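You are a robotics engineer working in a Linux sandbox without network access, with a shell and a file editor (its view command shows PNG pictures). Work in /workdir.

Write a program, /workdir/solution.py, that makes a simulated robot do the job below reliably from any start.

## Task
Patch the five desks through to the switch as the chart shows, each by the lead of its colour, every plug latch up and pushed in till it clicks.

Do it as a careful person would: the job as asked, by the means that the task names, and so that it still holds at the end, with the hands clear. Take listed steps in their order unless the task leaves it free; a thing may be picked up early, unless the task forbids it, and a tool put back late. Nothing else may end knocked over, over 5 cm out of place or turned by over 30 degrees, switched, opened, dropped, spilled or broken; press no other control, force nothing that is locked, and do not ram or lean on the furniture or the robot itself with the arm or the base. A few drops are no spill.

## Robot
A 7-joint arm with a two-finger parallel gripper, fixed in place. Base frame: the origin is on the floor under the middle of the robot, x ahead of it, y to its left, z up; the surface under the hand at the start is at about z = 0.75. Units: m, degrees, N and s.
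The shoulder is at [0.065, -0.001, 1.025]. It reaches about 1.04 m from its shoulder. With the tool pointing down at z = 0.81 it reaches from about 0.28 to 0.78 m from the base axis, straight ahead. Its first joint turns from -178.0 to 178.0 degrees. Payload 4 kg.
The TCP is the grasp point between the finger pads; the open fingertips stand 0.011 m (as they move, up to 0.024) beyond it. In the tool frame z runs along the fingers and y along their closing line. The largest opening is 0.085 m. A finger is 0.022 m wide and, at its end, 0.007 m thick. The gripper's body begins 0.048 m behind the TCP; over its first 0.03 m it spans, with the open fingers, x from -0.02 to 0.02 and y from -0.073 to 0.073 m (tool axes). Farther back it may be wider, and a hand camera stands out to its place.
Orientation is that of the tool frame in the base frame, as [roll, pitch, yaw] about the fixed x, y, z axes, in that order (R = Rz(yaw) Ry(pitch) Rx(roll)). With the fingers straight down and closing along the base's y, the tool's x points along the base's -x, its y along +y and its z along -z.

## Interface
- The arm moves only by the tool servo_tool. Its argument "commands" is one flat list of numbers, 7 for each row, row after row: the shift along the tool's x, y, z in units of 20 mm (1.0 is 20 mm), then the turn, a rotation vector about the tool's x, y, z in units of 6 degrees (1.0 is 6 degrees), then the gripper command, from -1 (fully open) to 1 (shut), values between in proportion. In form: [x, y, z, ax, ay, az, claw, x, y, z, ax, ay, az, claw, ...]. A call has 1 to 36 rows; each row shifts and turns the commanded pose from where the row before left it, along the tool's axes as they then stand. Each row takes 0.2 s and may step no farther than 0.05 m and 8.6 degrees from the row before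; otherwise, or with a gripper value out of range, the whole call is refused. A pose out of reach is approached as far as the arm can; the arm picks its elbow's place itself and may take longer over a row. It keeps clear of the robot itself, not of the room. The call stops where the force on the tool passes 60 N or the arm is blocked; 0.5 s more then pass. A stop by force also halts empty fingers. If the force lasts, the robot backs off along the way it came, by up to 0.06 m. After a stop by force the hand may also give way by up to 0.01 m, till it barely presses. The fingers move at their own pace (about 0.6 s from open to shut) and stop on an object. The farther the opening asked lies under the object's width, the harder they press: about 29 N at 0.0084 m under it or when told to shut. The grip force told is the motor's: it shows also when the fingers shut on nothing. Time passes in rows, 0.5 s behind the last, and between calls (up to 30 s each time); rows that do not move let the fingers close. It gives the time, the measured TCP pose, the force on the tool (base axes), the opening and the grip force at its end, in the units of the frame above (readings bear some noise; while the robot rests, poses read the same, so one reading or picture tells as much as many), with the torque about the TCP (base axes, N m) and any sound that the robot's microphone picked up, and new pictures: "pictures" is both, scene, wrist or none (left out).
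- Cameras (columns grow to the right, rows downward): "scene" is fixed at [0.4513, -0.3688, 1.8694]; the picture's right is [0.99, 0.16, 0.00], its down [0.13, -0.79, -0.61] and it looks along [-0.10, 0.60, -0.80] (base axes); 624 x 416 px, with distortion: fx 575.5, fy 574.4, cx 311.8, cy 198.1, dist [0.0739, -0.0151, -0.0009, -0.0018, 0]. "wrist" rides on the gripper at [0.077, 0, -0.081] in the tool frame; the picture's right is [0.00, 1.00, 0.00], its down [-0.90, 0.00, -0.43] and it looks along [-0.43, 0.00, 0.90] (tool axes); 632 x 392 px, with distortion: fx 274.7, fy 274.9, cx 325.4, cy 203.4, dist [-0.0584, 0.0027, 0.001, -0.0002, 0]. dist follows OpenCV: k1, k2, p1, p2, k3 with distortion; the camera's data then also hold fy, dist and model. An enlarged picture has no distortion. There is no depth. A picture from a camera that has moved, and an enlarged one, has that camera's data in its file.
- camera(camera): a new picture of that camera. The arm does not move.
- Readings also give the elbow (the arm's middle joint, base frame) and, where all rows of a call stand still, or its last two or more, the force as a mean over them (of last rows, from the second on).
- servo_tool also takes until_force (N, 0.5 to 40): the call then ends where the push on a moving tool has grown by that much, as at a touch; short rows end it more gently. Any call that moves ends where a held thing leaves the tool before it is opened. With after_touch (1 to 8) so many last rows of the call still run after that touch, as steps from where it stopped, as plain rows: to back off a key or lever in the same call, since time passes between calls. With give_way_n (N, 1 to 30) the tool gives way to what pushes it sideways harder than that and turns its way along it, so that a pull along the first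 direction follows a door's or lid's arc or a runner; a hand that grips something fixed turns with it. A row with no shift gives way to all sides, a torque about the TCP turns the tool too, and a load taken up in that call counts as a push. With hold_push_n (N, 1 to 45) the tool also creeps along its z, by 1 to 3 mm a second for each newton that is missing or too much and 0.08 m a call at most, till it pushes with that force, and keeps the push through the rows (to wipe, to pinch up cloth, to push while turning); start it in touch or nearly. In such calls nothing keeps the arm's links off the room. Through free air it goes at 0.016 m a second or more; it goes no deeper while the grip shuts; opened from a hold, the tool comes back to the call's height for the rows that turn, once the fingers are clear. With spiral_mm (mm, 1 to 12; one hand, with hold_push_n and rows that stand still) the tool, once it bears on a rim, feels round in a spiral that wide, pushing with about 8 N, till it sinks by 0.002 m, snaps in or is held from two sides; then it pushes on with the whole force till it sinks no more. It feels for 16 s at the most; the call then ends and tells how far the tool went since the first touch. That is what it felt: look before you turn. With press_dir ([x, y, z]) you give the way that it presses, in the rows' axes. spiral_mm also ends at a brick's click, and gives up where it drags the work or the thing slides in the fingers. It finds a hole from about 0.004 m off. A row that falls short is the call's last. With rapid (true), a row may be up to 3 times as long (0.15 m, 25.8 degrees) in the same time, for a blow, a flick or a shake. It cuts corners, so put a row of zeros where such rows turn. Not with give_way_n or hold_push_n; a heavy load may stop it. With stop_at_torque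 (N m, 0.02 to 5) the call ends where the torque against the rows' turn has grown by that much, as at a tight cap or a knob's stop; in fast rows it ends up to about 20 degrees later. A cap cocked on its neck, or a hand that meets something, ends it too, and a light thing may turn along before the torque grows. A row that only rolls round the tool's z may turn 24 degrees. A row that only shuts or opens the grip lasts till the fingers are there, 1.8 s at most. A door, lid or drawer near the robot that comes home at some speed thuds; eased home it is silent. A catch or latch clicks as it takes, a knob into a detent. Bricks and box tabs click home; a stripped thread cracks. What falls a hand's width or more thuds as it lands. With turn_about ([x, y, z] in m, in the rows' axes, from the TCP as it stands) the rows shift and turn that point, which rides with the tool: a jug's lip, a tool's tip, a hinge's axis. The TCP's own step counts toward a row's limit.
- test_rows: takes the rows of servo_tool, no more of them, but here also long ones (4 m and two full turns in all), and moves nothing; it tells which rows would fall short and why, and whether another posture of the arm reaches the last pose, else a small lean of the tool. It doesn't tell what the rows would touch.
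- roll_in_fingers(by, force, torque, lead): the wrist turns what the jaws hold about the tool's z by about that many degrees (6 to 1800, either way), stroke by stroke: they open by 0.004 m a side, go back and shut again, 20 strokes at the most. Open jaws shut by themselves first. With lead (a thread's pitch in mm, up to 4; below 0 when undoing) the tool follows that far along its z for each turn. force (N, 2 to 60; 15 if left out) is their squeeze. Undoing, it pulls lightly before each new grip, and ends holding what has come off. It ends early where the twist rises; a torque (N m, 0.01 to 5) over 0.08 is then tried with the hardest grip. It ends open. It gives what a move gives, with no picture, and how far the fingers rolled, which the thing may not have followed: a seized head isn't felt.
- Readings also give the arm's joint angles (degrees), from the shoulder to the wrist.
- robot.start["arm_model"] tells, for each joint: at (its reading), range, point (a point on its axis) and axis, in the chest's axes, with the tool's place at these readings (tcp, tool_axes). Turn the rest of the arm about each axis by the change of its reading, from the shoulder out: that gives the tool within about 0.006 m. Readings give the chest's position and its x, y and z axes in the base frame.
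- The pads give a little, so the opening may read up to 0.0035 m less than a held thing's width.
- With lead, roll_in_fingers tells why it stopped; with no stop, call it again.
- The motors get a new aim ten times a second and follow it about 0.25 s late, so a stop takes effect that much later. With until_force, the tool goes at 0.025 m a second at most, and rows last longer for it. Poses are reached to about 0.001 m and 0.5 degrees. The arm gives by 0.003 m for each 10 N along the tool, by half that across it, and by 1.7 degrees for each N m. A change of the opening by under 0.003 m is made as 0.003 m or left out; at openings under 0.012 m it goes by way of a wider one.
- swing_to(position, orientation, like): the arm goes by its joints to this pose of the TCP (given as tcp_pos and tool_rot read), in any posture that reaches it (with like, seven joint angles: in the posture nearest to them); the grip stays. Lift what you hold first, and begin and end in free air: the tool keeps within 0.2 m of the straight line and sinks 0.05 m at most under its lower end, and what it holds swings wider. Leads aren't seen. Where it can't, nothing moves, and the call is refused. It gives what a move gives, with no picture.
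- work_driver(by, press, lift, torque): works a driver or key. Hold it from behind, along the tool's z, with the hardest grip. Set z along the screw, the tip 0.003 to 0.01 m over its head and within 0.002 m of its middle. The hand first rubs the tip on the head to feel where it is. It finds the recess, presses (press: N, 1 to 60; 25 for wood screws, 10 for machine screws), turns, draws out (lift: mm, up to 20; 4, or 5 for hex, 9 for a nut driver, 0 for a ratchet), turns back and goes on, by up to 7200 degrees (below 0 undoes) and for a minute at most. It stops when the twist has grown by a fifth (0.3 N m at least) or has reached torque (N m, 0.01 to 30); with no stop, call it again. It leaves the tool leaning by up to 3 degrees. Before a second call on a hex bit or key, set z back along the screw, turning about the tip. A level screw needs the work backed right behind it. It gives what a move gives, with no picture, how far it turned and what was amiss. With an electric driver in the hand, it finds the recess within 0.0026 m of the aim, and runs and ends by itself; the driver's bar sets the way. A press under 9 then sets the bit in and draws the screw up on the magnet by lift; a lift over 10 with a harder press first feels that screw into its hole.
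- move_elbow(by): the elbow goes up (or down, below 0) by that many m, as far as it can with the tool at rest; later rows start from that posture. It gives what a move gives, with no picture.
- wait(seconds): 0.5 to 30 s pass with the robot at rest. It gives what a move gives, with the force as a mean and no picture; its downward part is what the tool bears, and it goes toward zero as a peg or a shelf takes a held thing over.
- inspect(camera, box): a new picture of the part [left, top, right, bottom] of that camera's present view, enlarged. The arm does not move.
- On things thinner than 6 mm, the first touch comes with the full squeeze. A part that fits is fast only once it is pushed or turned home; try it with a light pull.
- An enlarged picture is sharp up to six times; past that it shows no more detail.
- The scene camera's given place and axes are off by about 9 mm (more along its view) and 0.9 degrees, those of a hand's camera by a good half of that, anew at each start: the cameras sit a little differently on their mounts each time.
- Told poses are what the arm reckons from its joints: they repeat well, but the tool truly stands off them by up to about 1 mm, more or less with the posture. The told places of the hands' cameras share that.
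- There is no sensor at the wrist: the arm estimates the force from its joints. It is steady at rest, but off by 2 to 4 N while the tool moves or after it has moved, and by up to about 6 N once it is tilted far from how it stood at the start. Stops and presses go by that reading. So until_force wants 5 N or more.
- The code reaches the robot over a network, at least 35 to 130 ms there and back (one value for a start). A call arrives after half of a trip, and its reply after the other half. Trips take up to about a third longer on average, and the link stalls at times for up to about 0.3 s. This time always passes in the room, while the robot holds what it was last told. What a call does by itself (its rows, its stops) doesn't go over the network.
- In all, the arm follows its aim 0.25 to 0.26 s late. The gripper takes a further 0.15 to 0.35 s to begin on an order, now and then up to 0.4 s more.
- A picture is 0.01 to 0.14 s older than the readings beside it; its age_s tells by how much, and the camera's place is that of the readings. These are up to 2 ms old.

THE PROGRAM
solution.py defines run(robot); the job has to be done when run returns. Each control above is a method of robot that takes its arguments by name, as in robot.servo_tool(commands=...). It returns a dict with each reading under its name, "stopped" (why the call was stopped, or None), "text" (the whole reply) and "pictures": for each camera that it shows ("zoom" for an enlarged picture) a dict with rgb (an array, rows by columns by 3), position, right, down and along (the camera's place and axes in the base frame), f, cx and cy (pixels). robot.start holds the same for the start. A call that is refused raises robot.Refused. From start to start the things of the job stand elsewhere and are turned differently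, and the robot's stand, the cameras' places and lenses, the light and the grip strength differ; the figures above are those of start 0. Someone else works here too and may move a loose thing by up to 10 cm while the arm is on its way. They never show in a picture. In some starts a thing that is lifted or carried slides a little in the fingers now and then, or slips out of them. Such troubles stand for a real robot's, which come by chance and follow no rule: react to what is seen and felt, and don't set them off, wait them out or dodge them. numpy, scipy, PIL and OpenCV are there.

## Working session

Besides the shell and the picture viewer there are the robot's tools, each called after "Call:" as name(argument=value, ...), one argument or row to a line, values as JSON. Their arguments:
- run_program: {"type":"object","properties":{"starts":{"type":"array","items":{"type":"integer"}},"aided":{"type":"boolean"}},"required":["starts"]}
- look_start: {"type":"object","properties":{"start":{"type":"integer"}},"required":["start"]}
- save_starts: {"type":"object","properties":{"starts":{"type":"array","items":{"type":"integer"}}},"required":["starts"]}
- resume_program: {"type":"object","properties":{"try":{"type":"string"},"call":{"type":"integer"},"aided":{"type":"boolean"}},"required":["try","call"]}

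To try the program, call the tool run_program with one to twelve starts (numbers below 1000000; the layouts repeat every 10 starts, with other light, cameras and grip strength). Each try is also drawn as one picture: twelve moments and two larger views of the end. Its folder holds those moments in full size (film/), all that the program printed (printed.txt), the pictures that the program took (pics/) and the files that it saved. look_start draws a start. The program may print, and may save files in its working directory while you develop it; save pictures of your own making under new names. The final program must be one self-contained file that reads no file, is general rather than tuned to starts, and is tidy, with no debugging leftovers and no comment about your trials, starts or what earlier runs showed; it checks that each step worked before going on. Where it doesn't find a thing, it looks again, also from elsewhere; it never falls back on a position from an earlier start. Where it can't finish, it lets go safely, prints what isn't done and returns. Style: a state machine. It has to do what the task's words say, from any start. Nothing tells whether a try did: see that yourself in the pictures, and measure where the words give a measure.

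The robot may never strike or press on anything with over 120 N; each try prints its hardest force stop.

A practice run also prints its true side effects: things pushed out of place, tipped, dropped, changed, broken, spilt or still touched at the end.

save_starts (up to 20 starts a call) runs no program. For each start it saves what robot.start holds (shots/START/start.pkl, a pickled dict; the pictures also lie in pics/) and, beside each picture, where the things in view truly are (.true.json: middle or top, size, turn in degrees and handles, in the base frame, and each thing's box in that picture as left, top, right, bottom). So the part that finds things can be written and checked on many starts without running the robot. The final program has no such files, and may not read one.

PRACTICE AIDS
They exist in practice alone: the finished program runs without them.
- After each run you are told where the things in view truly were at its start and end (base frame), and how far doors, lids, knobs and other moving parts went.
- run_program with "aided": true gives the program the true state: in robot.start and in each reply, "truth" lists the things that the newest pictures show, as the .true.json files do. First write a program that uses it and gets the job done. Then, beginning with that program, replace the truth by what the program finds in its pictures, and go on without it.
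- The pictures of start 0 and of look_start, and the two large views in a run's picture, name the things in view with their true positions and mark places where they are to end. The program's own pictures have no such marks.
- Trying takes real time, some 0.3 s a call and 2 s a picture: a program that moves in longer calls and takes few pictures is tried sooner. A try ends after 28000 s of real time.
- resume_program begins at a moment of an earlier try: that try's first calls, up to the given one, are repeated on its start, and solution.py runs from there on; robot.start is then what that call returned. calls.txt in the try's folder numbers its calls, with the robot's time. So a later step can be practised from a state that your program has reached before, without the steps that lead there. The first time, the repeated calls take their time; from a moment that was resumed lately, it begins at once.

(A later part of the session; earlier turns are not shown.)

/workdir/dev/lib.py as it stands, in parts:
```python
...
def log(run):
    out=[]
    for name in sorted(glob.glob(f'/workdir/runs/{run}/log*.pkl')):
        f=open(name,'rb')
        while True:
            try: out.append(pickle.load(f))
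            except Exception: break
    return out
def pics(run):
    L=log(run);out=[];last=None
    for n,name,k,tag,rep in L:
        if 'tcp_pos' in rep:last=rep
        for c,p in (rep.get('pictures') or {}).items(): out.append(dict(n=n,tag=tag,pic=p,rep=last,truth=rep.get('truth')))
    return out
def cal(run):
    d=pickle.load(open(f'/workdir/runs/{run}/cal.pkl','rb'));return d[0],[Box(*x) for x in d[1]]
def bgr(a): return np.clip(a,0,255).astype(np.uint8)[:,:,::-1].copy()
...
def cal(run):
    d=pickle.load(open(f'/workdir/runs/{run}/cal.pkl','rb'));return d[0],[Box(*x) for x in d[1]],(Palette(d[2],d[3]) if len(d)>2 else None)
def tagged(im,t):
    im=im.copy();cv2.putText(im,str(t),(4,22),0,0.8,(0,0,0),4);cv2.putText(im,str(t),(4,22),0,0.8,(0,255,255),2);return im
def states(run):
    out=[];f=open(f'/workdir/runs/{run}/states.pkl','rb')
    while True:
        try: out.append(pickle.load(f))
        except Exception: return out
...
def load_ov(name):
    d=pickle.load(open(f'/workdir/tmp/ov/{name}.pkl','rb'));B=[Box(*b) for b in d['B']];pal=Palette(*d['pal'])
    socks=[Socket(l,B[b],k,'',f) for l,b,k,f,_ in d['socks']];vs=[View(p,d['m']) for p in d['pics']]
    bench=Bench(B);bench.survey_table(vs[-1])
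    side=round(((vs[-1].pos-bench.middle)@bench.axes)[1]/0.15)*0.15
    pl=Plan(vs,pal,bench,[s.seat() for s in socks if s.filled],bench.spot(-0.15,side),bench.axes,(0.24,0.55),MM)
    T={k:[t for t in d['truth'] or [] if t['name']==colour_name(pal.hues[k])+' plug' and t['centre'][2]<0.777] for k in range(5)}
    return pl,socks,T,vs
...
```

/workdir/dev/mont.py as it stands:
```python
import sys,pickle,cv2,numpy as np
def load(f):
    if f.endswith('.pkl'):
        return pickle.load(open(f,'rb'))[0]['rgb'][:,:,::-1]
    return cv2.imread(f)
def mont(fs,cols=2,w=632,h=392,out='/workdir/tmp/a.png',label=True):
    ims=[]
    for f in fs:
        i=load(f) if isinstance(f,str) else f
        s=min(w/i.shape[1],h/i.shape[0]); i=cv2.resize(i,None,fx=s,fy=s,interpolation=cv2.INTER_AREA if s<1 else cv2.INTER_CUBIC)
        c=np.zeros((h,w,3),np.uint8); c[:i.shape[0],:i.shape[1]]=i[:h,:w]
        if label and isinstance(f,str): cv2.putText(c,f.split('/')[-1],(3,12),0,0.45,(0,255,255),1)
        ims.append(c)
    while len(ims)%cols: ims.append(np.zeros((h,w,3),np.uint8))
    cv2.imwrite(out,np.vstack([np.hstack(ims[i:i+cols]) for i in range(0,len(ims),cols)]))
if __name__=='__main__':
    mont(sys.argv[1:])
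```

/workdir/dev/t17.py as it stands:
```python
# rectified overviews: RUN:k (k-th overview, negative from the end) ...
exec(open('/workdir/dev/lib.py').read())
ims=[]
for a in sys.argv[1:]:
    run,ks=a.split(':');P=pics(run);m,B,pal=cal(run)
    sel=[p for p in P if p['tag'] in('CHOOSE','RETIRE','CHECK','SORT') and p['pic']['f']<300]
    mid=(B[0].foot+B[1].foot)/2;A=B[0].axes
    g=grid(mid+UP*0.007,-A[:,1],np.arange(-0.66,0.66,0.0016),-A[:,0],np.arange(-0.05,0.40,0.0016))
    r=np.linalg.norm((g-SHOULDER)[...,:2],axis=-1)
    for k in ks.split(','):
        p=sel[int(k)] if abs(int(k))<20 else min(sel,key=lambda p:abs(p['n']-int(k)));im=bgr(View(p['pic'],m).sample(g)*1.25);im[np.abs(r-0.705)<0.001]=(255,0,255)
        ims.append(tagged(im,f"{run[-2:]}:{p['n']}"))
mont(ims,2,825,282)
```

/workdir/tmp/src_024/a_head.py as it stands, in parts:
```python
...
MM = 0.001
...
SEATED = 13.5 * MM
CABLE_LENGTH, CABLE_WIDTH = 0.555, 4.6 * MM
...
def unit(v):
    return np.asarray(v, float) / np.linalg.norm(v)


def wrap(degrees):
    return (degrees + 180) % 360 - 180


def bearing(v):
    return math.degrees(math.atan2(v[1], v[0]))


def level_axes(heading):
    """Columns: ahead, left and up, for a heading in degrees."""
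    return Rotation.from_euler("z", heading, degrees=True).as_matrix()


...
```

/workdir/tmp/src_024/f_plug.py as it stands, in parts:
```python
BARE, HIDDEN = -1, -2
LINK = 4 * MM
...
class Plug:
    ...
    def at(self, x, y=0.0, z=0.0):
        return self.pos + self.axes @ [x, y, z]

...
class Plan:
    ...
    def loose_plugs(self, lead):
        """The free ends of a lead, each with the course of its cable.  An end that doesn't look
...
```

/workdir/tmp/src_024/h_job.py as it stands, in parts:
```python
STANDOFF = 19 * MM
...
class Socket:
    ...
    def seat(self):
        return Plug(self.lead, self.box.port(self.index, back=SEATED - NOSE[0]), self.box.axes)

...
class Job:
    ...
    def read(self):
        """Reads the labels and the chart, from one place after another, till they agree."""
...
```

View /workdir/tmp/a.png

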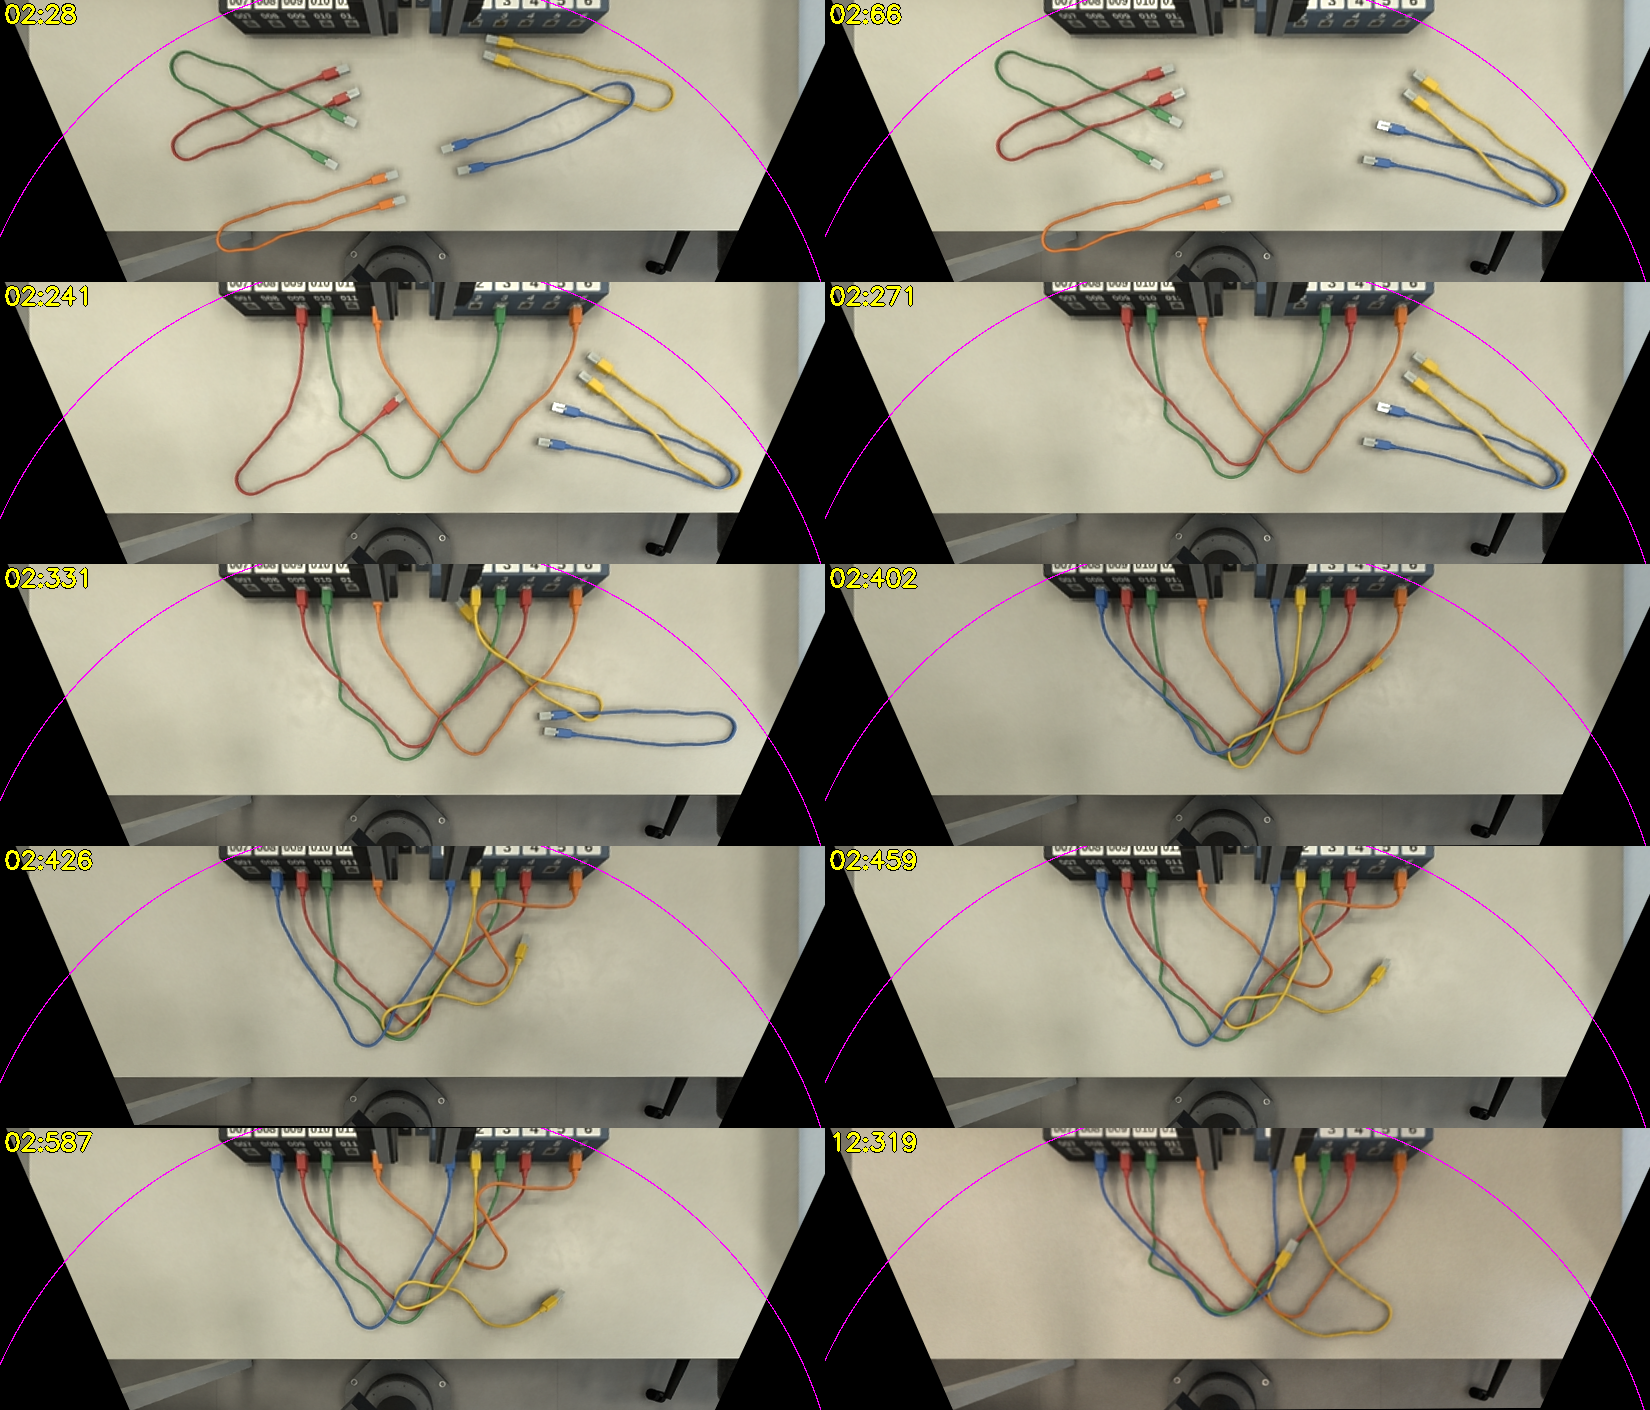

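```bash
cd /workdir && python3 dev/t17.py 024_start112:293,339,363,390,414,448 && cp tmp/a.png tmp/b.png && cat > dev/t20.py <<'E'
# close looks: RUN:n,n ... (nearest INSPECT picture)
exec(open('/workdir/dev/lib.py').read())
ims=[]
for a in sys.argv[1:]:
    run,ks=a.split(':');P=pics(run);sel=[p for p in P if p['tag']=='INSPECT']
    for k in ks.split(','):
        p=min(sel,key=lambda p:abs(p['n']-int(k)-2));im=bgr(p['pic']['rgb']*1.15);h,w=im.shape[:2]
        ims.append(tagged(im[:int(h*0.75),w//2-int(h*0.3):w//2+int(h*0.3)],f"{run[-2:]}:{p['n']}"))
mont(ims,6,240,300)
E
python3 dev/t20.py 024_start112:339,363,390,414,448 024_start102:459; python3 - <<'E'
import cv2,numpy as np
a=cv2.imread('/workdir/tmp/a.png');b=cv2.imread('/workdir/tmp/b.png')
a=cv2.copyMakeBorder(a,0,0,0,b.shape[1]-a.shape[1],cv2.BORDER_CONSTANT)
cv2.imwrite('/workdir/tmp/a.png',np.vstack([b,a]))
E
```

```text
(no output)
```

View /workdir/tmp/a.png

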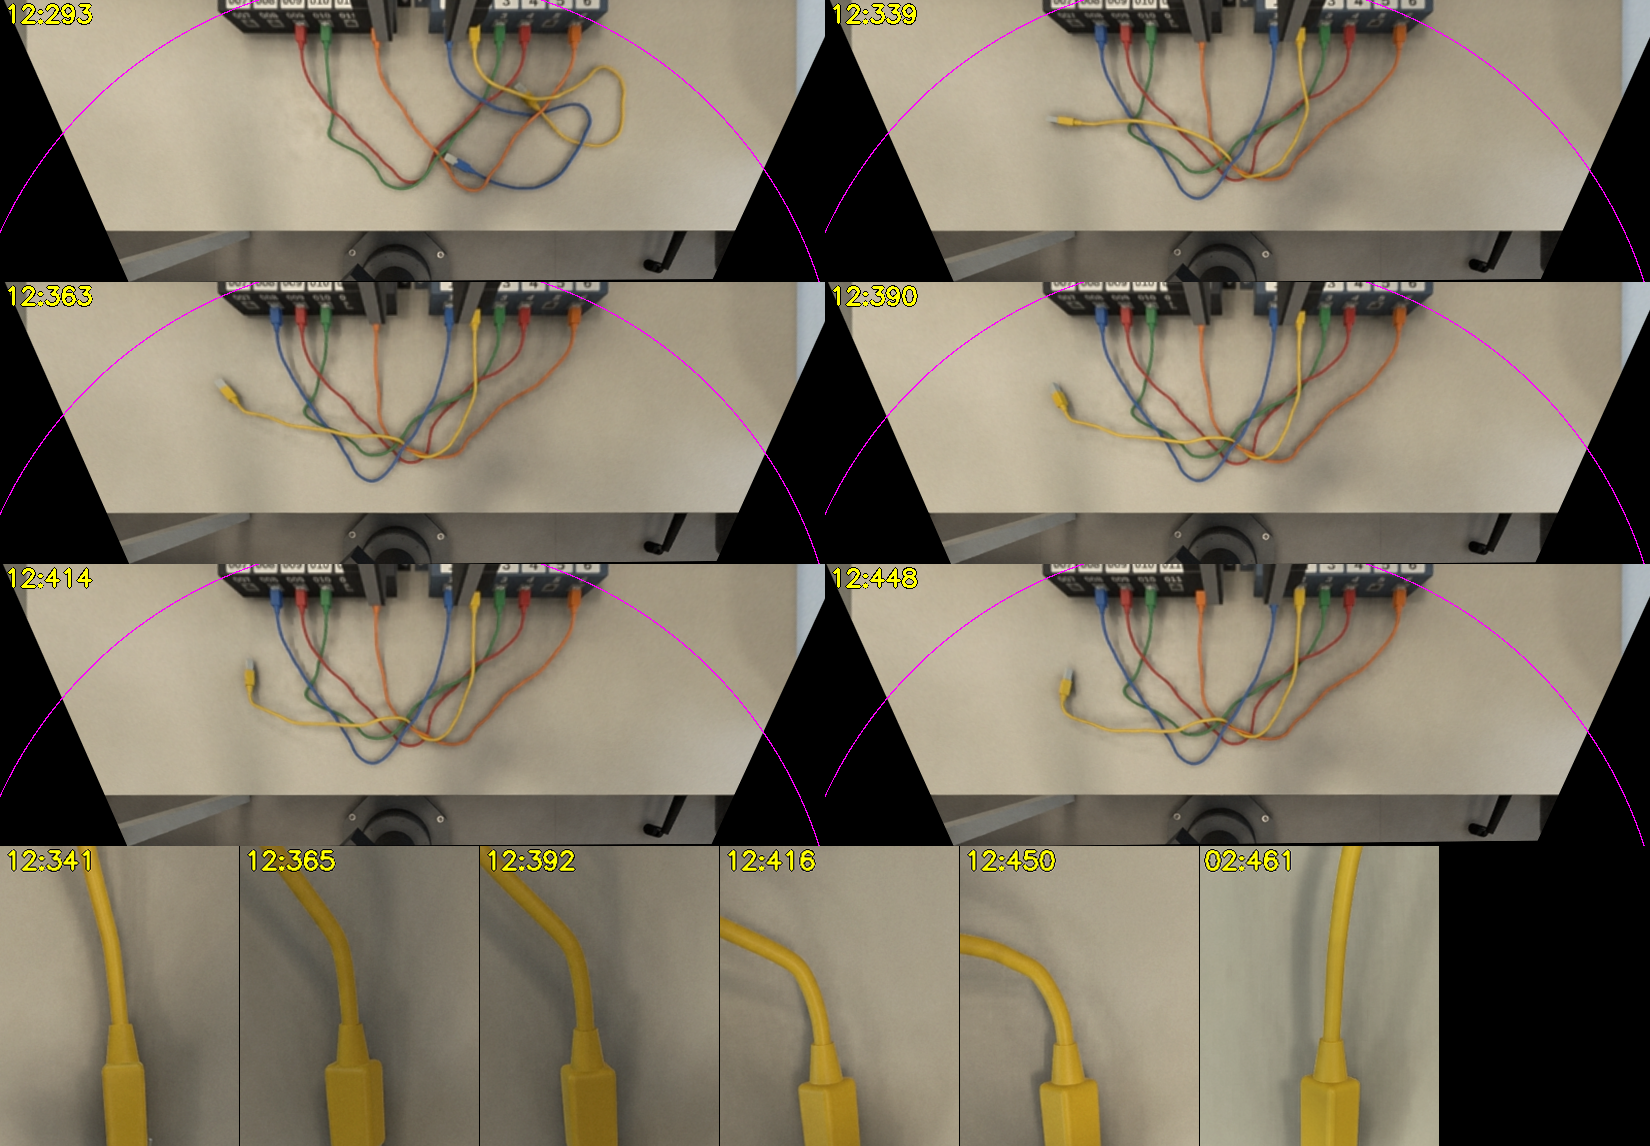

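```bash
cd /workdir && sed -i 's/im\[:int(h\*0.75),w\/\/2-int(h\*0.3):w\/\/2+int(h\*0.3)\]/im[int(h*0.45):,w\/\/2-int(h*0.22):w\/\/2+int(h*0.22)]/' dev/t20.py && python3 dev/t20.py 024_start112:339,363,390,414,448 024_start102:459; grep -n "TURN_OVER\|GRIP\|shut\|near" runs/024_start112/notes.txt | sed -n '38,62p' | cut -c1-260; python3 - <<'E'
exec(open('/workdir/dev/lib.py').read())
L=log('024_start112')
for n,name,k,tag,r in L:
    if n in (341,365,392,416,450) and r.get('truth'):
        print(n,[t for t in r['truth'] if 'yellow plug' in t['name'] and t['centre'][2]<0.777])
E
```

```text
192:    [403] CARRY -> TURN_OVER
193:    [409] TURN_OVER -> CHOOSE
196:    [416] near P0(0.2399,0.5113,0.7561 y51.1 p-0.7 r2.6 s0.62) notch -0.0012 covered False G(gap22 roll0 run0)
199:    [425] shut 0.0180 [0.     0.0005 0.005 ]
200:    [426] GRIP -> CHOOSE
204:    [438] touched 0.0038 shut 0.0036
207:    [450] near P0(0.2189,0.5107,0.7559 y40.7 p-0.8 r2.1 s0.61) notch -0.0012 covered False G(gap22 roll0 run0)
210:    [459] shut 0.0184 [0.0002 0.0002 0.0045]
211:    [460] GRIP -> CHOOSE
217:    [477] near P0(0.2198,0.5116,0.7559 y43.9 p-0.8 r2.0 s0.61) notch -0.0013 covered False G(gap22 roll0 run0)
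220:    [486] shut 0.0184 [0.0002 0.0005 0.0045]
221:    [487] GRIP -> CHOOSE
225:    [499] touched 0.0039 shut 0.0036
228:    [511] near P0(0.1985,0.4954,0.7559 y46.3 p-0.8 r2.1 s0.62) notch -0.0012 covered False G(gap22 roll0 run0)
231:    [520] shut 0.0184 [-0.0003  0.0005  0.0048]
232:    [521] GRIP -> CHOOSE
238:    [538] near P0(0.2008,0.4969,0.7559 y46.4 p-0.7 r2.0 s0.60) notch -0.0011 covered False G(gap22 roll0 run0)
241:    [547] shut 0.0184 [ 0.0005 -0.0001  0.0049]
242:    [548] GRIP -> CHOOSE
246:    [560] touched 0.0040 shut 0.0024
249:    [572] near P0(0.1796,0.4877,0.7559 y54.2 p-0.8 r1.9 s0.61) notch -0.0010 covered False G(gap22 roll0 run0)
252:    [581] shut 0.0184 [-0.0005  0.0007  0.0049]
253:    [582] GRIP -> CHOOSE
257:    [594] touched 0.0052 shut 0.0004
341 [{'name': 'yellow plug', 'centre': [0.22, 0.515, 0.758], 'size': [0.014, 0.012, 0.053], 'yaw': -52.0, 'tilt': 92, 'foot_top_z': [0.75, 0.766]}]
365 [{'name': 'yellow plug', 'centre': [0.218, 0.54, 0.759], 'size': [0.014, 0.012, 0.053], 'yaw': 175.0, 'tilt': 83, 'foot_top_z': [0.748, 0.771]}]
392 [{'name': 'yellow plug', 'centre': [0.219, 0.527, 0.76], 'size': [0.014, 0.012, 0.053], 'yaw': 170.0, 'tilt': 79, 'foot_top_z': [0.748, 0.773]}]
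416 [{'name': 'yellow plug', 'centre': [0.241, 0.514, 0.76], 'size': [0.014, 0.012, 0.053], 'yaw': 148.0, 'tilt': 83, 'foot_top_z': [0.748, 0.773]}]
450 [{'name': 'yellow plug', 'centre': [0.221, 0.513, 0.76], 'size': [0.014, 0.012, 0.053], 'yaw': 136.0, 'tilt': 83, 'foot_top_z': [0.748, 0.773]}]
```

View /workdir/tmp/a.png

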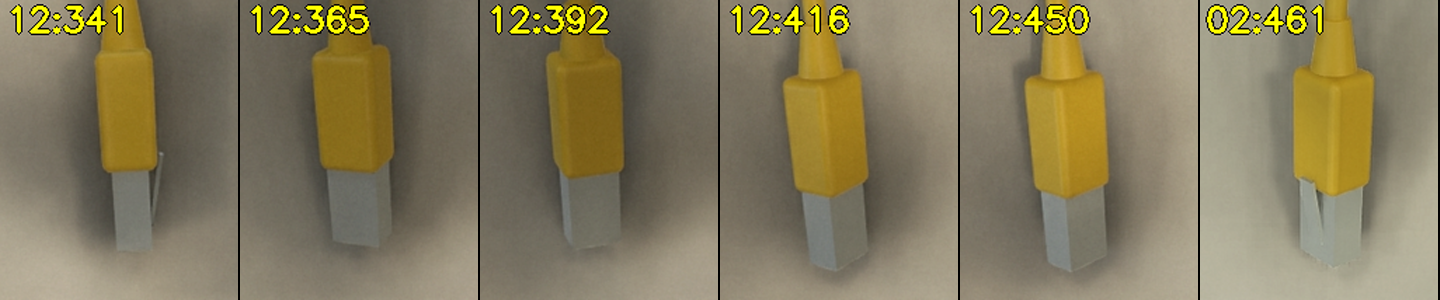

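```bash
cd /workdir && cat > dev/t21.py <<'E'
# what happens to the twin when a lead's first plug is put in
exec(open('/workdir/dev/lib.py').read())
rows=[]
for run in sys.argv[1:]:
    try: P=pics(run);m,B,pal=cal(run)
    except Exception as e: continue
    sel=[p for p in P if p['tag'] in('CHOOSE',) and p['pic']['f']<300 and p['truth']]
    mid=(B[0].foot+B[1].foot)/2;A=B[0].axes;h0=bearing(A[:,0])
    def st(p,c):
        T=[t for t in p['truth'] if t['name']==c+' plug']
        return [t for t in T if t['centre'][2]>0.777 and ((np.array(t['centre'])-mid)@A)[0]>-0.03],[t for t in T if not(t['centre'][2]>0.777 and ((np.array(t['centre'])-mid)@A)[0]>-0.03)]
    L=lambda t:((np.array(t['centre'])-mid)@A)[:2]*1e3
    for a,b in zip(sel,sel[1:]):
        for c in('yellow','blue','red','green','orange'):
            s0,l0=st(a,c);s1,l1=st(b,c)
            if len(s0)==0 and len(l0)==2 and len(s1)==1 and len(l1)==1:
                h=np.radians(wrap(l0[0]['yaw']+90-h0));u=np.array([np.cos(h),np.sin(h)]);p=(L(l0[0])+L(l0[1]))/2;bend=p-280*u;j=L(s1[0])
                rows.append((np.linalg.norm(j-bend)-280,run[1:3]+':'+run[9:]+':'+str(a['n']),c[:3],p,np.degrees(h),j,L(l1[0]),wrap(l1[0]['yaw']+90-h0),np.linalg.norm(L(l1[0])-j)))
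rows.sort(key=lambda r:r[0])
for r in rows: print('%4.0f %-11s %s pair(%4.0f,%4.0f) h%4.0f jack %4.0f -> twin(%4.0f,%4.0f) h%4.0f moved %3.0f to jack %3.0f'%(r[0],r[1],r[2],*r[3],r[4],r[5][1],*r[6],r[7],np.linalg.norm(r[6]-r[3]),r[8]))
E
python3 dev/t21.py $(cd runs; ls -d 024_*)
```

```text
-109 24:101:64   red pair( -62,  62) h -97 jack  170 -> twin( -83,  51) h -83 moved  25 to jack 138
-108 24:111:79   red pair( -61,  62) h -97 jack  169 -> twin( -83,  53) h -82 moved  23 to jack 135
 -79 24:107:90   gre pair(-170,  12) h -97 jack  132 -> twin(-184,  44) h -93 moved  35 to jack 191
 -60 24:108:80   gre pair(-155,  72) h-106 jack  131 -> twin(-176,  85) h-108 moved  25 to jack 170
 -49 24:104:80   gre pair(-141,  86) h-105 jack  131 -> twin(-157,  47) h-101 moved  42 to jack 167
 -23 24:109:135  gre pair(-143,  54) h -84 jack  131 -> twin(-163,  45) h -80 moved  22 to jack 172
  -3 24:102:123  red pair( -86, 120) h -67 jack  169 -> twin(-107, 109) h -69 moved  23 to jack 111
  -3 24:112:98   red pair( -85, 121) h -67 jack  170 -> twin(-104, 110) h -68 moved  22 to jack 109
   2 24:111:54   gre pair(-138, 149) h-110 jack  132 -> twin(-207, 110) h-104 moved  79 to jack 196
   2 24:101:39   gre pair(-138, 148) h-110 jack  131 -> twin(-202, 112) h-103 moved  73 to jack 190
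  39 24:103:124  yel pair( -97,-127) h  95 jack  -92 -> twin(-150, -41) h  86 moved 100 to jack 146
  45 24:100:192  red pair( -75, 205) h -87 jack  169 -> twin( -83,  97) h -45 moved 108 to jack 101
  57 24:112:240  blu pair(-194, -96) h 103 jack  -54 -> twin(-213, -75) h  62 moved  28 to jack 201
  61 24:104:135  red pair( -89, 219) h -88 jack  169 -> twin(-111,  95) h -58 moved 126 to jack 123
  83 24:106:67   gre pair(-186, 171) h -91 jack  131 -> twin(-221, 169) h -83 moved  35 to jack 212
  94 24:100:137  gre pair(-155, 150) h -67 jack  131 -> twin(-157,  37) h -65 moved 113 to jack 173
  98 24:101:217  blu pair(-143,-125) h  87 jack  -55 -> twin(-183, -78) h  50 moved  62 to jack 172
  98 24:106:183  red pair( -72, 251) h -72 jack  169 -> twin( -85, 118) h -46 moved 134 to jack  87
 109 24:103:180  red pair( -60, 277) h -93 jack  169 -> twin( -65, 161) h -81 moved 116 to jack  53
 116 24:105:213  gre pair(-180, 203) h -87 jack  131 -> twin(-192, 119) h -80 moved  85 to jack 179
 122 24:100:80   ora pair(-241,  21) h -68 jack   56 -> twin(-254, -76) h -85 moved  98 to jack 275
 133 24:101:161  yel pair(-177,-151) h  70 jack  -93 -> twin(-205, -73) h  60 moved  83 to jack 193
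 133 24:109:214  red pair( -73, 290) h -77 jack  169 -> twin( -26, 175) h -36 moved 124 to jack  14
 134 24:102:66   ora pair(-255,  44) h -73 jack   54 -> twin(-280, -53) h -95 moved 100 to jack 288
 134 24:112:41   ora pair(-254,  46) h -73 jack   55 -> twin(-279, -51) h -94 moved 100 to jack 287
 136 24:103:266  gre pair(-252, 170) h -84 jack  131 -> twin(-290,  39) h -98 moved 136 to jack 292
 136 24:105:275  yel pair( -76,-232) h  98 jack  -93 -> twin( -58, -47) h  39 moved 185 to jack  64
 138 24:108:361  blu pair(-225,-124) h  86 jack  -56 -> twin(-276, -24) h 108 moved 113 to jack 266
 141 24:103:67   ora pair(-237,  31) h -62 jack   55 -> twin(-231, -86) h -77 moved 117 to jack 261
 144 24:104:190  yel pair( -79,-235) h  95 jack  -92 -> twin(-133,-120) h  58 moved 128 to jack 123
 147 24:106:237  yel pair( -67,-233) h  81 jack  -94 -> twin( -74, -49) h  49 moved 185 to jack  77
 147 24:105:78   blu pair(-212, -70) h  59 jack  -55 -> twin(-206,  60) h  75 moved 131 to jack 225
 151 24:109:80   blu pair(-238, -51) h  62 jack  -55 -> twin(-229,  80) h  77 moved 131 to jack 254
 154 24:107:305  blu pair(-237,-135) h  86 jack  -54 -> twin(-299,  -4) h 108 moved 144 to jack 290
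 158 24:112:266  yel pair( -80,-236) h  64 jack  -93 -> twin(-104,-182) h  42 moved  59 to jack 128
 160 24:106:295  ora pair(-251, 250) h-123 jack   54 -> twin(-328,  86) h-103 moved 181 to jack 317
 163 24:105:329  ora pair(-240, 162) h -92 jack   55 -> twin(-320,  25) h-118 moved 159 to jack 308
 175 24:111:315  ora pair(-217, 215) h-103 jack   55 -> twin(-345,  95) h-143 moved 176 to jack 335
 177 24:101:275  ora pair(-220, 212) h-102 jack   55 -> twin(-343,  82) h-140 moved 180 to jack 331
 181 24:109:295  yel pair( -74,-272) h  92 jack  -93 -> twin( -34,-121) h  16 moved 156 to jack  34
 190 24:108:214  yel pair( -71,-276) h  80 jack  -94 -> twin( -27, -93) h  44 moved 188 to jack  15
 203 24:107:385  ora pair(-238, 219) h -96 jack   56 -> twin(-352,  86) h-144 moved 175 to jack 340
 205 24:104:324  ora pair(-245, 186) h -84 jack   55 -> twin(-326,  27) h-120 moved 179 to jack 315
 208 24:106:412  blu pair(-228,-237) h  99 jack  -56 -> twin(-356,-114) h 148 moved 178 to jack 349
 211 24:102:271  yel pair( -96,-294) h  50 jack  -94 -> twin( -24, -87) h  37 moved 219 to jack  13
 212 24:107:223  yel pair( -89,-291) h  73 jack  -92 -> twin( -23, -96) h  42 moved 206 to jack  11
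 218 24:104:267  blu pair(-208,-222) h  84 jack  -56 -> twin(-284, -54) h 118 moved 184 to jack 271
 219 24:100:247  yel pair(-109,-291) h  72 jack  -93 -> twin( -41, -86) h  41 moved 216 to jack  29
 220 24:111:258  blu pair( -89,-262) h  79 jack  -54 -> twin(-130,-106) h   8 moved 162 to jack 128
 223 24:112:124  gre pair(-168, 130) h-120 jack -130 -> twin( -20, -40) h -56 moved 225 to jack  91
 225 24:108:107  red pair( -46,  53) h -77 jack -170 -> twin(  21,  -3) h -46 moved  86 to jack 171
 225 24:102:150  gre pair(-169, 129) h-119 jack -131 -> twin( -20, -42) h -56 moved 227 to jack  89
 227 24:102:331  blu pair(-205,-232) h  83 jack  -56 -> twin(-337,  -9) h 119 moved 259 to jack 327
 230 24:103:352  blu pair(-196,-260) h  95 jack  -54 -> twin(-350, -73) h 156 moved 242 to jack 338
 236 24:109:372  ora pair(-293, 233) h -98 jack   55 -> twin(-337,  98) h-106 moved 142 to jack 326
 239 24:100:444  blu pair(-279,-259) h 103 jack  -55 -> twin(-324, -95) h 102 moved 170 to jack 314
 249 24:108:431  ora pair(-297, 249) h -99 jack   55 -> twin(-339, 104) h-107 moved 151 to jack 330
 341 24:107:144  red pair( -42, 180) h-104 jack -169 -> twin(  17,   2) h -32 moved 188 to jack 173
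 414 24:105:137  red pair( -43, 245) h -93 jack -169 -> twin( -23,  90) h -45 moved 156 to jack 259
 456 24:111:186  yel pair(-152,-188) h  73 jack  246 -> twin(-117,-279) h -83 moved  98 to jack 535
```

```bash
cd /workdir && cat dev/mk.py; ls tmp/ov | wc -l; ls tmp/ov | head -3; cat dev/trace.py | head -70; cat src/d_box.py | sed -n '/^class Bench/,$p'
```

```text
# caches the overviews of runs (views, seated, truth) in tmp/ov/
exec(open('/workdir/dev/lib.py').read())
import os
os.makedirs('/workdir/tmp/ov',exist_ok=True)
for run in sys.argv[1:]:
    P=pics(run);m,B,pal=cal(run);S=states(run)
    for i,p in enumerate(P):
        if p['tag']=='CHOOSE' and p['pic']['f']<300:
            st=[s for s in S if s[0]<p['n']][-1]
            j=i
            while P[j-1]['tag']=='CHOOSE' and P[j-1]['pic']['f']>=300 and P[j-1]['n']>st[0]: j-=1
            pickle.dump(dict(pics=[q['pic'] for q in P[j:i+1]],m=m,B=[(b.foot,b.heading) for b in B],pal=(pal.white,pal.hues),socks=st[3],truth=p['truth']),open(f'/workdir/tmp/ov/{run}_{p["n"]:03d}.pkl','wb'))
897
012_start0_028.pkl
012_start0_093.pkl
012_start0_122.pkl
np.set_printoptions(precision=4, suppress=True, linewidth=200)
def _fmt(x):
    if isinstance(x, Plug):
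        r = Rotation.from_matrix(x.axes).as_euler('ZYX', degrees=True)
        return f'P{x.lead}({x.pos[0]:.4f},{x.pos[1]:.4f},{x.pos[2]:.4f} y{r[0]:.1f} p{r[1]:.1f} r{r[2]:.1f} s{x.score:.2f})'
    if isinstance(x, Grasp): return f'G(gap{x.gap*1e3:.0f} roll{np.degrees(np.arcsin(x.axes[2,1])):.0f} run{x.run_up*1e3:.0f})'
    if isinstance(x, tuple): return ' '.join(_fmt(y) for y in x)
    if isinstance(x, np.ndarray): return str(np.round(x, 1 if np.abs(x).max() > 0.9 else 4))
    if isinstance(x, (float, np.floating)): return f'{x:.4f}'
    return str(x).replace('\n', '')
class Dev(Job):
    def say(s, *w): note('   ', f'[{s.robot.n}]', *[_fmt(x) for x in w])
    def recover(s, state, trouble):
        import traceback; note('    EXC', traceback.format_exc().strip().split('\n')[-1]); open('exc.txt', 'a').write(traceback.format_exc())
        return Job.recover(s, state, trouble)
    def step(s, state):
        s.robot.tag = state.name
        pickle.dump((s.robot.n, state.name, {k: (dict(v.__dict__) if isinstance(v, Plug) else v) for k, v in s.__dict__.items() if k in ('plug', 'held', 'jack')},
                     [(k.lead, s.boxes.index(k.box), k.index, k.filled, k is getattr(s, 'socket', None)) for k in s.sockets]), s.states); s.states.flush()
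        new = Job.step(s, state)
        if state is State.PICK: note(f'[{s.robot.n}] t={s.robot.last["time_s"]:.0f}', new.name, s.socket.name, _fmt(s.plug))
        if state is State.READ and new is State.CHOOSE:
            pickle.dump((s.eye.mount, [(b.foot, b.heading) for b in s.boxes], s.palette.white, s.palette.hues, s.bench.depth), open('cal.pkl', 'wb'))
        if state in (State.INSPECT, State.ALIGN) and s.robot.truth:
            ref = s.plug if state is State.INSPECT else s.in_hand()
            c = [t for t in s.robot.truth if 'plug' in t['name'] and t['name'].split()[0] == colour_name(s.palette.hues[ref.lead])]
            if c:
                t = min(c, key=lambda t: np.linalg.norm(t['centre'] - ref.pos))
                note('        truth-est', np.round((t['centre'] - ref.at(3.9e-3)) @ ref.axes * 1e3, 1), 'yaw', round(wrap(t['yaw'] + 90 - ref.heading), 1), 'tilt', t['tilt'], 'q', np.round(s.arm.joints).astype(int))
        if new.value != state.value + 1 and state not in (State.CHOOSE, State.PICK, State.TOW) and not (state is State.RELEASE and s.socket.filled) : note(f'    [{s.robot.n}] {state.name} -> {new.name}')
        return new
def run(robot):
    j = Dev(Spy(robot)); j.states = open('states.pkl', 'wb'); j.run(); note('time', j.robot.last['time_s'], 'calls', j.robot.n, 'rounds', j.rounds)
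class Bench:
    """The left and the right box, and the depth of the table in front of them."""
    boxes: list
    depth: float = 0.3

    def __post_init__(self):
        self.middle = (self.boxes[0].foot + self.boxes[1].foot) / 2
        self.table, self.heading, self.axes = self.middle[2], self.boxes[0].heading, self.boxes[0].axes

    def spot(self, ahead, left=0.0, up=0.0):
        return self.middle + self.axes @ [ahead, left, up]

    def above(self, point, height):
        return np.append(point[:2], self.table + height)

    def room(self, point):
        return min(box.distance(point) for box in self.boxes)

    def to_edge(self, points):
        """How far the points lie inside the table's front edge."""
        return (points - self.middle) @ self.axes[:, 0] + self.depth

    def survey_table(self, view):
        """Notes where the table ends in front.  Returns its colour, which serves as the neutral one."""
        fronts = np.arange(0.05, 0.45, 2 * MM)
        points = grid(self.middle, self.axes[:, 1], np.arange(-0.3, 0.3, 5 * MM), -self.axes[:, 0], fronts)
        colours = ndimage.median_filter(np.median(view.sample(points), 1), (9, 1))
        steps = np.abs(np.log((colours[3:] + 8) / (colours[:-3] + 8))).max(1)
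        self.depth = fronts[np.argmax((steps > 0.2) & (fronts[:-3] > 0.2) | (fronts[:-3] > 0.43)) + 2]
        return np.median(colours[fronts < 0.25], 0)


def find_boxes(view):
    """Rows of six labels at the height of a box's lid."""
    spots = []
    for quad in bright_quads(view):
        corners = view.on_level(quad, TABLE_Z + BOX_HEIGHT)
        sides = np.sort(np.linalg.norm(corners - np.roll(corners, 1, 0), axis=1))
        fits = np.abs(sides / np.repeat(LABEL_SIZE[::-1], 2) - 1).max() < 0.25
        if fits and all(np.linalg.norm(corners.mean(0) - s) > 10 * MM for s in spots):
            spots.append(corners.mean(0))
    boxes = []
    for a in spots:
        for b in spots:
            if abs(np.linalg.norm(b - a) / (PITCH * (PORTS - 1)) - 1) > 0.08 or np.cross(b - a, a)[2] < 0:
                continue
            gaps = np.linalg.norm(np.linspace(a, b, PORTS)[:, None] - np.array(spots), axis=2).min(1)
            if (gaps < 5 * MM).sum() >= PORTS - 1:
                heading = bearing(b - a) + 90
                boxes.append(Box((a + b) / 2 - level_axes(heading) @ [LABEL_BACK, 0, BOX_HEIGHT], heading))
    return boxes


def calibrate(views, boxes, mount):
    """Fits the camera's mount and the boxes' places to the frames and labels in the views; each view
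    may also stand a little off its told pose.  Returns the mount, the boxes, the marks seen on each
    box and the typical miss in pixels."""
    shared = 7 + 3 * len(boxes)

    def unpack(x):
        return [Box(np.array([*x[7 + 3 * k:9 + 3 * k], x[6]]), math.degrees(x[9 + 3 * k])) for k in range(len(boxes))]

    def predict(x):
        marks = np.concatenate([box.marks() for box in unpack(x)])
        for (view, _), own in zip(views, x[shared:].reshape(-1, 6)):
            view.remount(x[:6] + own)
        return [view.project(marks) for view, _ in views]

    def match(x, tolerance):
        pairs = []
        for k, ((view, quads), marks) in enumerate(zip(views, predict(x))):
            if not quads:
                continue
            seen = np.array([np.roll(q, r, 0) for quad in quads for q in (quad, quad[::-1]) for r in range(4)])
            for j, mark in enumerate(marks):
                size = np.linalg.norm(mark[0] - mark[2])
                shift = (seen - mark).mean(1, keepdims=True)
                shape = np.abs(seen - mark - shift).max((1, 2)) / size
                miss = np.linalg.norm(shift[:, 0], axis=1) / size + shape + 10 * (shape > 0.07)
                if miss.min() < tolerance:
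                    pairs.append((k, j, seen[miss.argmin()]))
        return pairs

    def misses(x, pairs):
        marks = predict(x)
        return np.concatenate([(marks[k][j] - quad).ravel() for k, j, quad in pairs] + [np.zeros(0)])

    def residuals(x, pairs):
        seen = misses(x, pairs)
        return np.concatenate([seen / (1 + seen ** 2) ** 0.25, (x - usual) / spread])

    places = [v for box in boxes for v in (*box.foot[:2], math.radians(box.heading))]
    usual = np.array([0] * 6 + [TABLE_Z] + places + [0] * 6 * len(views))
    spread = np.array([5 * MM] * 3 + [0.009] * 3 + [MM] + [0.1] * len(places) + ([0.5 * MM] * 3 + [0.0015] * 3) * len(views))
    x = np.concatenate([mount, usual[6:]])
    for tolerance in (0.5, 0.3, 0.15):
        pairs = match(x, tolerance)
        x = least_squares(residuals, x, args=(pairs,), x_scale=MM, max_nfev=12).x
    counts = Counter(j // (2 * PORTS) for _, j, _ in pairs)
    miss = np.median(np.abs(misses(x, pairs))) if pairs else math.inf
    return x[:6], unpack(x), [counts[k] for k in range(len(boxes))], miss
```

```bash
cd /workdir && python3 dev/mk.py $(cd runs; ls -d 024_*) && cat > dev/t22.py <<'E'
# gathers first-plug cases with traced cables -> tmp/twin.pkl
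exec(open('/workdir/dev/lib.py').read())
from multiprocessing import Pool
def one(run):
    names=sorted(f[len('/workdir/tmp/ov/'):-4] for f in glob.glob(f'/workdir/tmp/ov/{run}_*.pkl'));S=states(run);out=[]
    D=[pickle.load(open(f'/workdir/tmp/ov/{n}.pkl','rb')) for n in names]
    for i in range(len(names)-1):
        a,b=D[i],D[i+1];new=[s for s,t in zip(b['socks'],a['socks']) if s[3] and not t[3]]
        if len(new)!=1 or any(s[0]==new[0][0] and s[3] for s in a['socks']): continue
        lead=new[0][0];n0,n1=int(names[i][-3:]),int(names[i+1][-3:])
        g=[s for s in S if n0<=s[0]<n1 and s[1]=='LIFT']
        if len(g)!=1: continue
        pl,socks,T,vs=load_ov(names[i]);pl2,socks2,T2,vs2=load_ov(names[i+1]);ps=pl.loose_plugs(lead);qs=pl2.loose_plugs(lead)
        if len(ps)!=2 or len(T2[lead])!=1: continue
        ps.sort(key=lambda p:np.linalg.norm(p.pos-g[0][2]['plug']['pos']))
        sock=next(s for s,t in zip(socks2,socks) if s.filled and not t.filled);t=T2[lead][0];h=t['yaw']+90
        out.append(dict(name=names[i],ps=[p.__dict__ for p in ps],seat=sock.seat().__dict__,twin=np.array(t['centre'])-level_axes(h)[:,0]*0.004,h=h,after=[q.__dict__ for q in qs],mid=pl.bench.middle,A=pl.bench.axes,depth=pl.bench.depth,over=set.union(*map(pl.on_top,ps))))
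    return out
with Pool(2) as p: R=sum(p.map(one,sys.argv[1:]),[])
pickle.dump(R,open('/workdir/tmp/twin.pkl','wb'));print(len(R))
E
time timeout 570 python3 dev/t22.py $(cd runs; ls -d 024_*)
```

```text
60
real	0m22.598s
user	0m41.976s
sys	0m2.448s
```

```bash
cd /workdir && python3 dev/t22.py $(cd runs; ls -d 024_* 021_* 020_*) && cat > dev/t23.py <<'E'
exec(open('/workdir/dev/lib.py').read())
R=[r for r in pickle.load(open('/workdir/tmp/twin.pkl','rb')) if not r['over']-{HIDDEN}]
C=[]
for r in R:
    p,t=[Plug(**x) for x in r['ps']];cable=max((p.cable,t.cable),key=len)
    if len(cable)*LINK<0.58*CABLE_LENGTH or not p.score or not t.score: continue
    mid=(p.pos+t.pos)/2;k=max(range(round(0.4*CABLE_LENGTH/LINK),min(round(0.6*CABLE_LENGTH/LINK),len(cable))),key=lambda k:np.linalg.norm(cable[k]-mid))
    C.append((r,p,t,cable[k]*[1,1,0],Plug(**r['seat'])))
def sim(x,p,t,bend,seat):
    d,sl,off,sp=x[:4];F=np.array([1,1,0])
    end=seat.at(-STANDOFF-SEATED)*F;turn=wrap(seat.heading-p.heading);twin=t.pos*F;b=bend.copy()
    l1=np.linalg.norm(p.at(-d)*F-b)+sl;l2=np.linalg.norm(twin-b)
    for s in np.linspace(0,1,25):
        piv=p.pos*F+(end-p.pos*F)*s-level_axes(p.heading+turn*s)[:,0]*d
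        dist=np.linalg.norm(b-piv)
        if dist>l1:
            nb=piv+unit(b-piv)*l1;twin=twin+(nb-b)*sp;b=nb
            twin=b+unit(twin-b)*l2
    # the bend's stiffness turns the twin after the first leg
    a=wrap(bearing(piv-b)-bearing(twin-b)-(bearing(p.pos*F-bend)-bearing(t.pos*F-bend)))
    return b+level_axes(off*a)@(twin-b),b
def res(x): return np.concatenate([(sim(x,*c[1:])[0]-c[0]['twin'])[:2]/MM for c in C])
for free in ([0,1],[0,1,3],[0,1,2,3]):
    x0=np.array([0.05,-0.02,0,0])
    def full(y): x=x0.copy();x[free]=y;return x
    f=least_squares(lambda y:res(full(y)),x0[free],loss='soft_l1',f_scale=15,x_scale=np.array([.02,.02,.2,.2])[free]);e=np.linalg.norm(f.fun.reshape(-1,2),axis=1)
    print(len(C),np.round(full(f.x),3).tolist(),np.percentile(e,[50,75,90,100]))
x=full(f.x)
for c,ee in sorted(zip(C,e),key=lambda z:-z[1])[:22]:
    r=c[0];L=lambda p:((p-r['mid'])@r['A'])[:2]/MM;tw,b=sim(x,*c[1:])
    print(r['name'][1:],c[1].lead,'plug',L(c[1].pos).round(),'twin',L(c[2].pos).round(),'bend',L(c[3]).round(),'jack',round(L(c[4].pos)[1]),'pred',L(tw).round(),'true',L(r['twin']).round(),round(ee))
E
python3 dev/t23.py
```

```text
multiprocessing.pool.RemoteTraceback: 
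"""
Traceback (most recent call last):
  File "/workdir/dev/t22.py", line 5, in one
    names=sorted(f[len('/workdir/tmp/ov/'):-4] for f in glob.glob(f'/workdir/tmp/ov/{run}_*.pkl'));S=states(run);out=[]
                                                                                                     ~~~~~~^^^^^
  File "<string>", line 41, in states
FileNotFoundError: [Errno 2] No such file or directory: '/workdir/runs/020_start82/states.pkl'
"""

The above exception was the direct cause of the following exception:

Traceback (most recent call last):
  File "/workdir/dev/t22.py", line 19, in <module>
    with Pool(2) as p: R=sum(p.map(one,sys.argv[1:]),[])
                             ~~~~~^^^^^^^^^^^^^^^^^^
FileNotFoundError: [Errno 2] No such file or directory: '/workdir/runs/020_start82/states.pkl'
python3.13: can't open file '/workdir/dev/t23.py': [Errno 2] No such file or directory
```

```bash
cd /workdir && python3 dev/t22.py $(cd runs; ls -d 024_* 021_*) ; cat > dev/t23.py <<'E'
exec(open('/workdir/dev/lib.py').read())
R=[r for r in pickle.load(open('/workdir/tmp/twin.pkl','rb')) if not r['over']-{HIDDEN}]
C=[]
for r in R:
    p,t=[Plug(**x) for x in r['ps']];cable=max((p.cable,t.cable),key=len)
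    if len(cable)*LINK<0.58*CABLE_LENGTH or not p.score or not t.score: continue
    mid=(p.pos+t.pos)/2;k=max(range(round(0.4*CABLE_LENGTH/LINK),min(round(0.6*CABLE_LENGTH/LINK),len(cable))),key=lambda k:np.linalg.norm(cable[k]-mid))
    C.append((r,p,t,cable[k]*[1,1,0],Plug(**r['seat'])))
def sim(x,p,t,bend,seat):
    d,sl,off,sp=x[:4];F=np.array([1,1,0])
    end=seat.at(-STANDOFF-SEATED)*F;turn=wrap(seat.heading-p.heading);twin=t.pos*F;b=bend.copy()
    l1=np.linalg.norm(p.at(-d)*F-b)+sl;l2=np.linalg.norm(twin-b)
    for s in np.linspace(0,1,25):
        piv=p.pos*F+(end-p.pos*F)*s-level_axes(p.heading+turn*s)[:,0]*d
        dist=np.linalg.norm(b-piv)
        if dist>l1:
            nb=piv+unit(b-piv)*l1;twin=twin+(nb-b)*sp;b=nb
            twin=b+unit(twin-b)*l2
    a=wrap(bearing(piv-b)-bearing(twin-b)-(bearing(p.pos*F-bend)-bearing(t.pos*F-bend)))
    return b+level_axes(off*a)@(twin-b),b
def res(x): return np.concatenate([(sim(x,*c[1:])[0]-c[0]['twin'])[:2]/MM for c in C])
for free in ([0,1],[0,1,3],[0,1,2,3]):
    x0=np.array([0.05,-0.02,0,0])
    def full(y): x=x0.copy();x[free]=y;return x
    f=least_squares(lambda y:res(full(y)),x0[free],loss='soft_l1',f_scale=15,x_scale=np.array([.02,.02,.2,.2])[free]);e=np.linalg.norm(f.fun.reshape(-1,2),axis=1)
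    print(len(C),np.round(full(f.x),3).tolist(),np.percentile(e,[50,75,90,100]))
x=full(f.x)
for c,ee in sorted(zip(C,e),key=lambda z:-z[1])[:22]:
    r=c[0];L=lambda p:((p-r['mid'])@r['A'])[:2]/MM;tw,b=sim(x,*c[1:])
    print(r['name'][1:],c[1].lead,'plug',L(c[1].pos).round(),'twin',L(c[2].pos).round(),'bend',L(c[3]).round(),'jack',round(L(c[4].pos)[1]),'pred',L(tw).round(),'true',L(r['twin']).round(),round(ee))
E
python3 dev/t23.py
```

```text
116
64 [0.093, 0.054, 0.0, 0.0] [ 32.53  51.72 110.8  261.46]
64 [0.069, 0.031, 0.0, -0.318] [ 24.87  44.25 102.69 241.99]
64 [0.069, 0.031, 0.045, -0.384] [ 24.15  45.13  99.93 237.63]
21_start97_024 0 plug [ -62. -112.] twin [-22. -98.] bend [ -13. -380.] jack 245 pred [128. 193.] true [ 10. -13.] 238
24_start105_137 2 plug [-62. 256.] twin [-20. 250.] bend [-77. 527.] jack -169 pred [175. 100.] true [-26.  92.] 201
21_start96_026 0 plug [-58. -72.] twin [-18. -78.] bend [ -82. -352.] jack 245 pred [167.  80.] true [12.  5.] 173
24_start106_295 4 plug [-184.  240.] twin [-310.  272.] bend [-182.  514.] jack 55 pred [-429.  229.] true [-328.   90.] 172
24_start107_144 2 plug [-60. 190.] twin [-20. 180.] bend [-34. 461.] jack -169 pred [156. -68.] true [14.  4.] 159
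24_start100_444 1 plug [-264. -262.] twin [-288. -270.] bend [-197. -529.] jack -55 pred [-419. -157.] true [-323.  -99.] 112
24_start111_258 1 plug [ -60. -278.] twin [-120. -260.] bend [-184. -529.] jack -55 pred [-65. -31.] true [-134. -106.] 102
24_start103_352 1 plug [-174. -264.] twin [-216. -268.] bend [-243. -537.] jack -55 pred [-260.  -37.] true [-346.  -75.] 94
24_start104_267 1 plug [-194. -244.] twin [-220. -212.] bend [-278. -490.] jack -55 pred [-229.   11.] true [-282.  -58.] 87
24_start109_372 4 plug [-278.  238.] twin [-304.  240.] bend [-252.  507.] jack 55 pred [-416.  106.] true [-335.  102.] 80
24_start111_186 0 plug [-208. -148.] twin [-100. -240.] bend [-293. -420.] jack 245 pred [ -59. -227.] true [-117. -275.] 76
24_start101_217 1 plug [-122. -136.] twin [-164. -128.] bend [-156. -411.] jack -55 pred [-179.  -12.] true [-185.  -81.] 69
24_start104_190 0 plug [ -56. -238.] twin [ -98. -244.] bend [ -55. -516.] jack -93 pred [-133.  -60.] true [-135. -123.] 63
24_start101_161 0 plug [-152. -170.] twin [-206. -144.] bend [-278. -410.] jack -93 pred [-195.  -27.] true [-207.  -76.] 51
24_start106_067 3 plug [-152.  164.] twin [-220.  190.] bend [-129.  444.] jack 131 pred [-252.  133.] true [-222.  173.] 50
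24_start104_080 3 plug [-120.   84.] twin [-158.  100.] bend [-173.  363.] jack 131 pred [-157.  100.] true [-157.   51.] 49
21_start95_024 0 plug [-76. -52.] twin [-114.  -70.] bend [ -36. -332.] jack -93 pred [-117.  -67.] true [-106.  -25.] 44
21_start93_026 4 plug [-222.   44.] twin [-258.   24.] bend [-368.  267.] jack 55 pred [-242.  -61.] true [-243.  -19.] 42
24_start100_192 2 plug [-54. 212.] twin [-98. 216.] bend [-87. 489.] jack 169 pred [-102.  136.] true [-86. 100.] 40
24_start104_135 2 plug [-66. 224.] twin [-110.  230.] bend [-93. 502.] jack 169 pred [-118.  138.] true [-113.   99.] 40
21_start97_320 4 plug [-112. -236.] twin [-344. -116.] bend [-254.   -7.] jack -245 pred [-358. -111.] true [-389.  -89.] 38
24_start109_295 0 plug [ -52. -278.] twin [ -94. -280.] bend [-145. -545.] jack -93 pred [-45. -85.] true [ -38. -122.] 38
```

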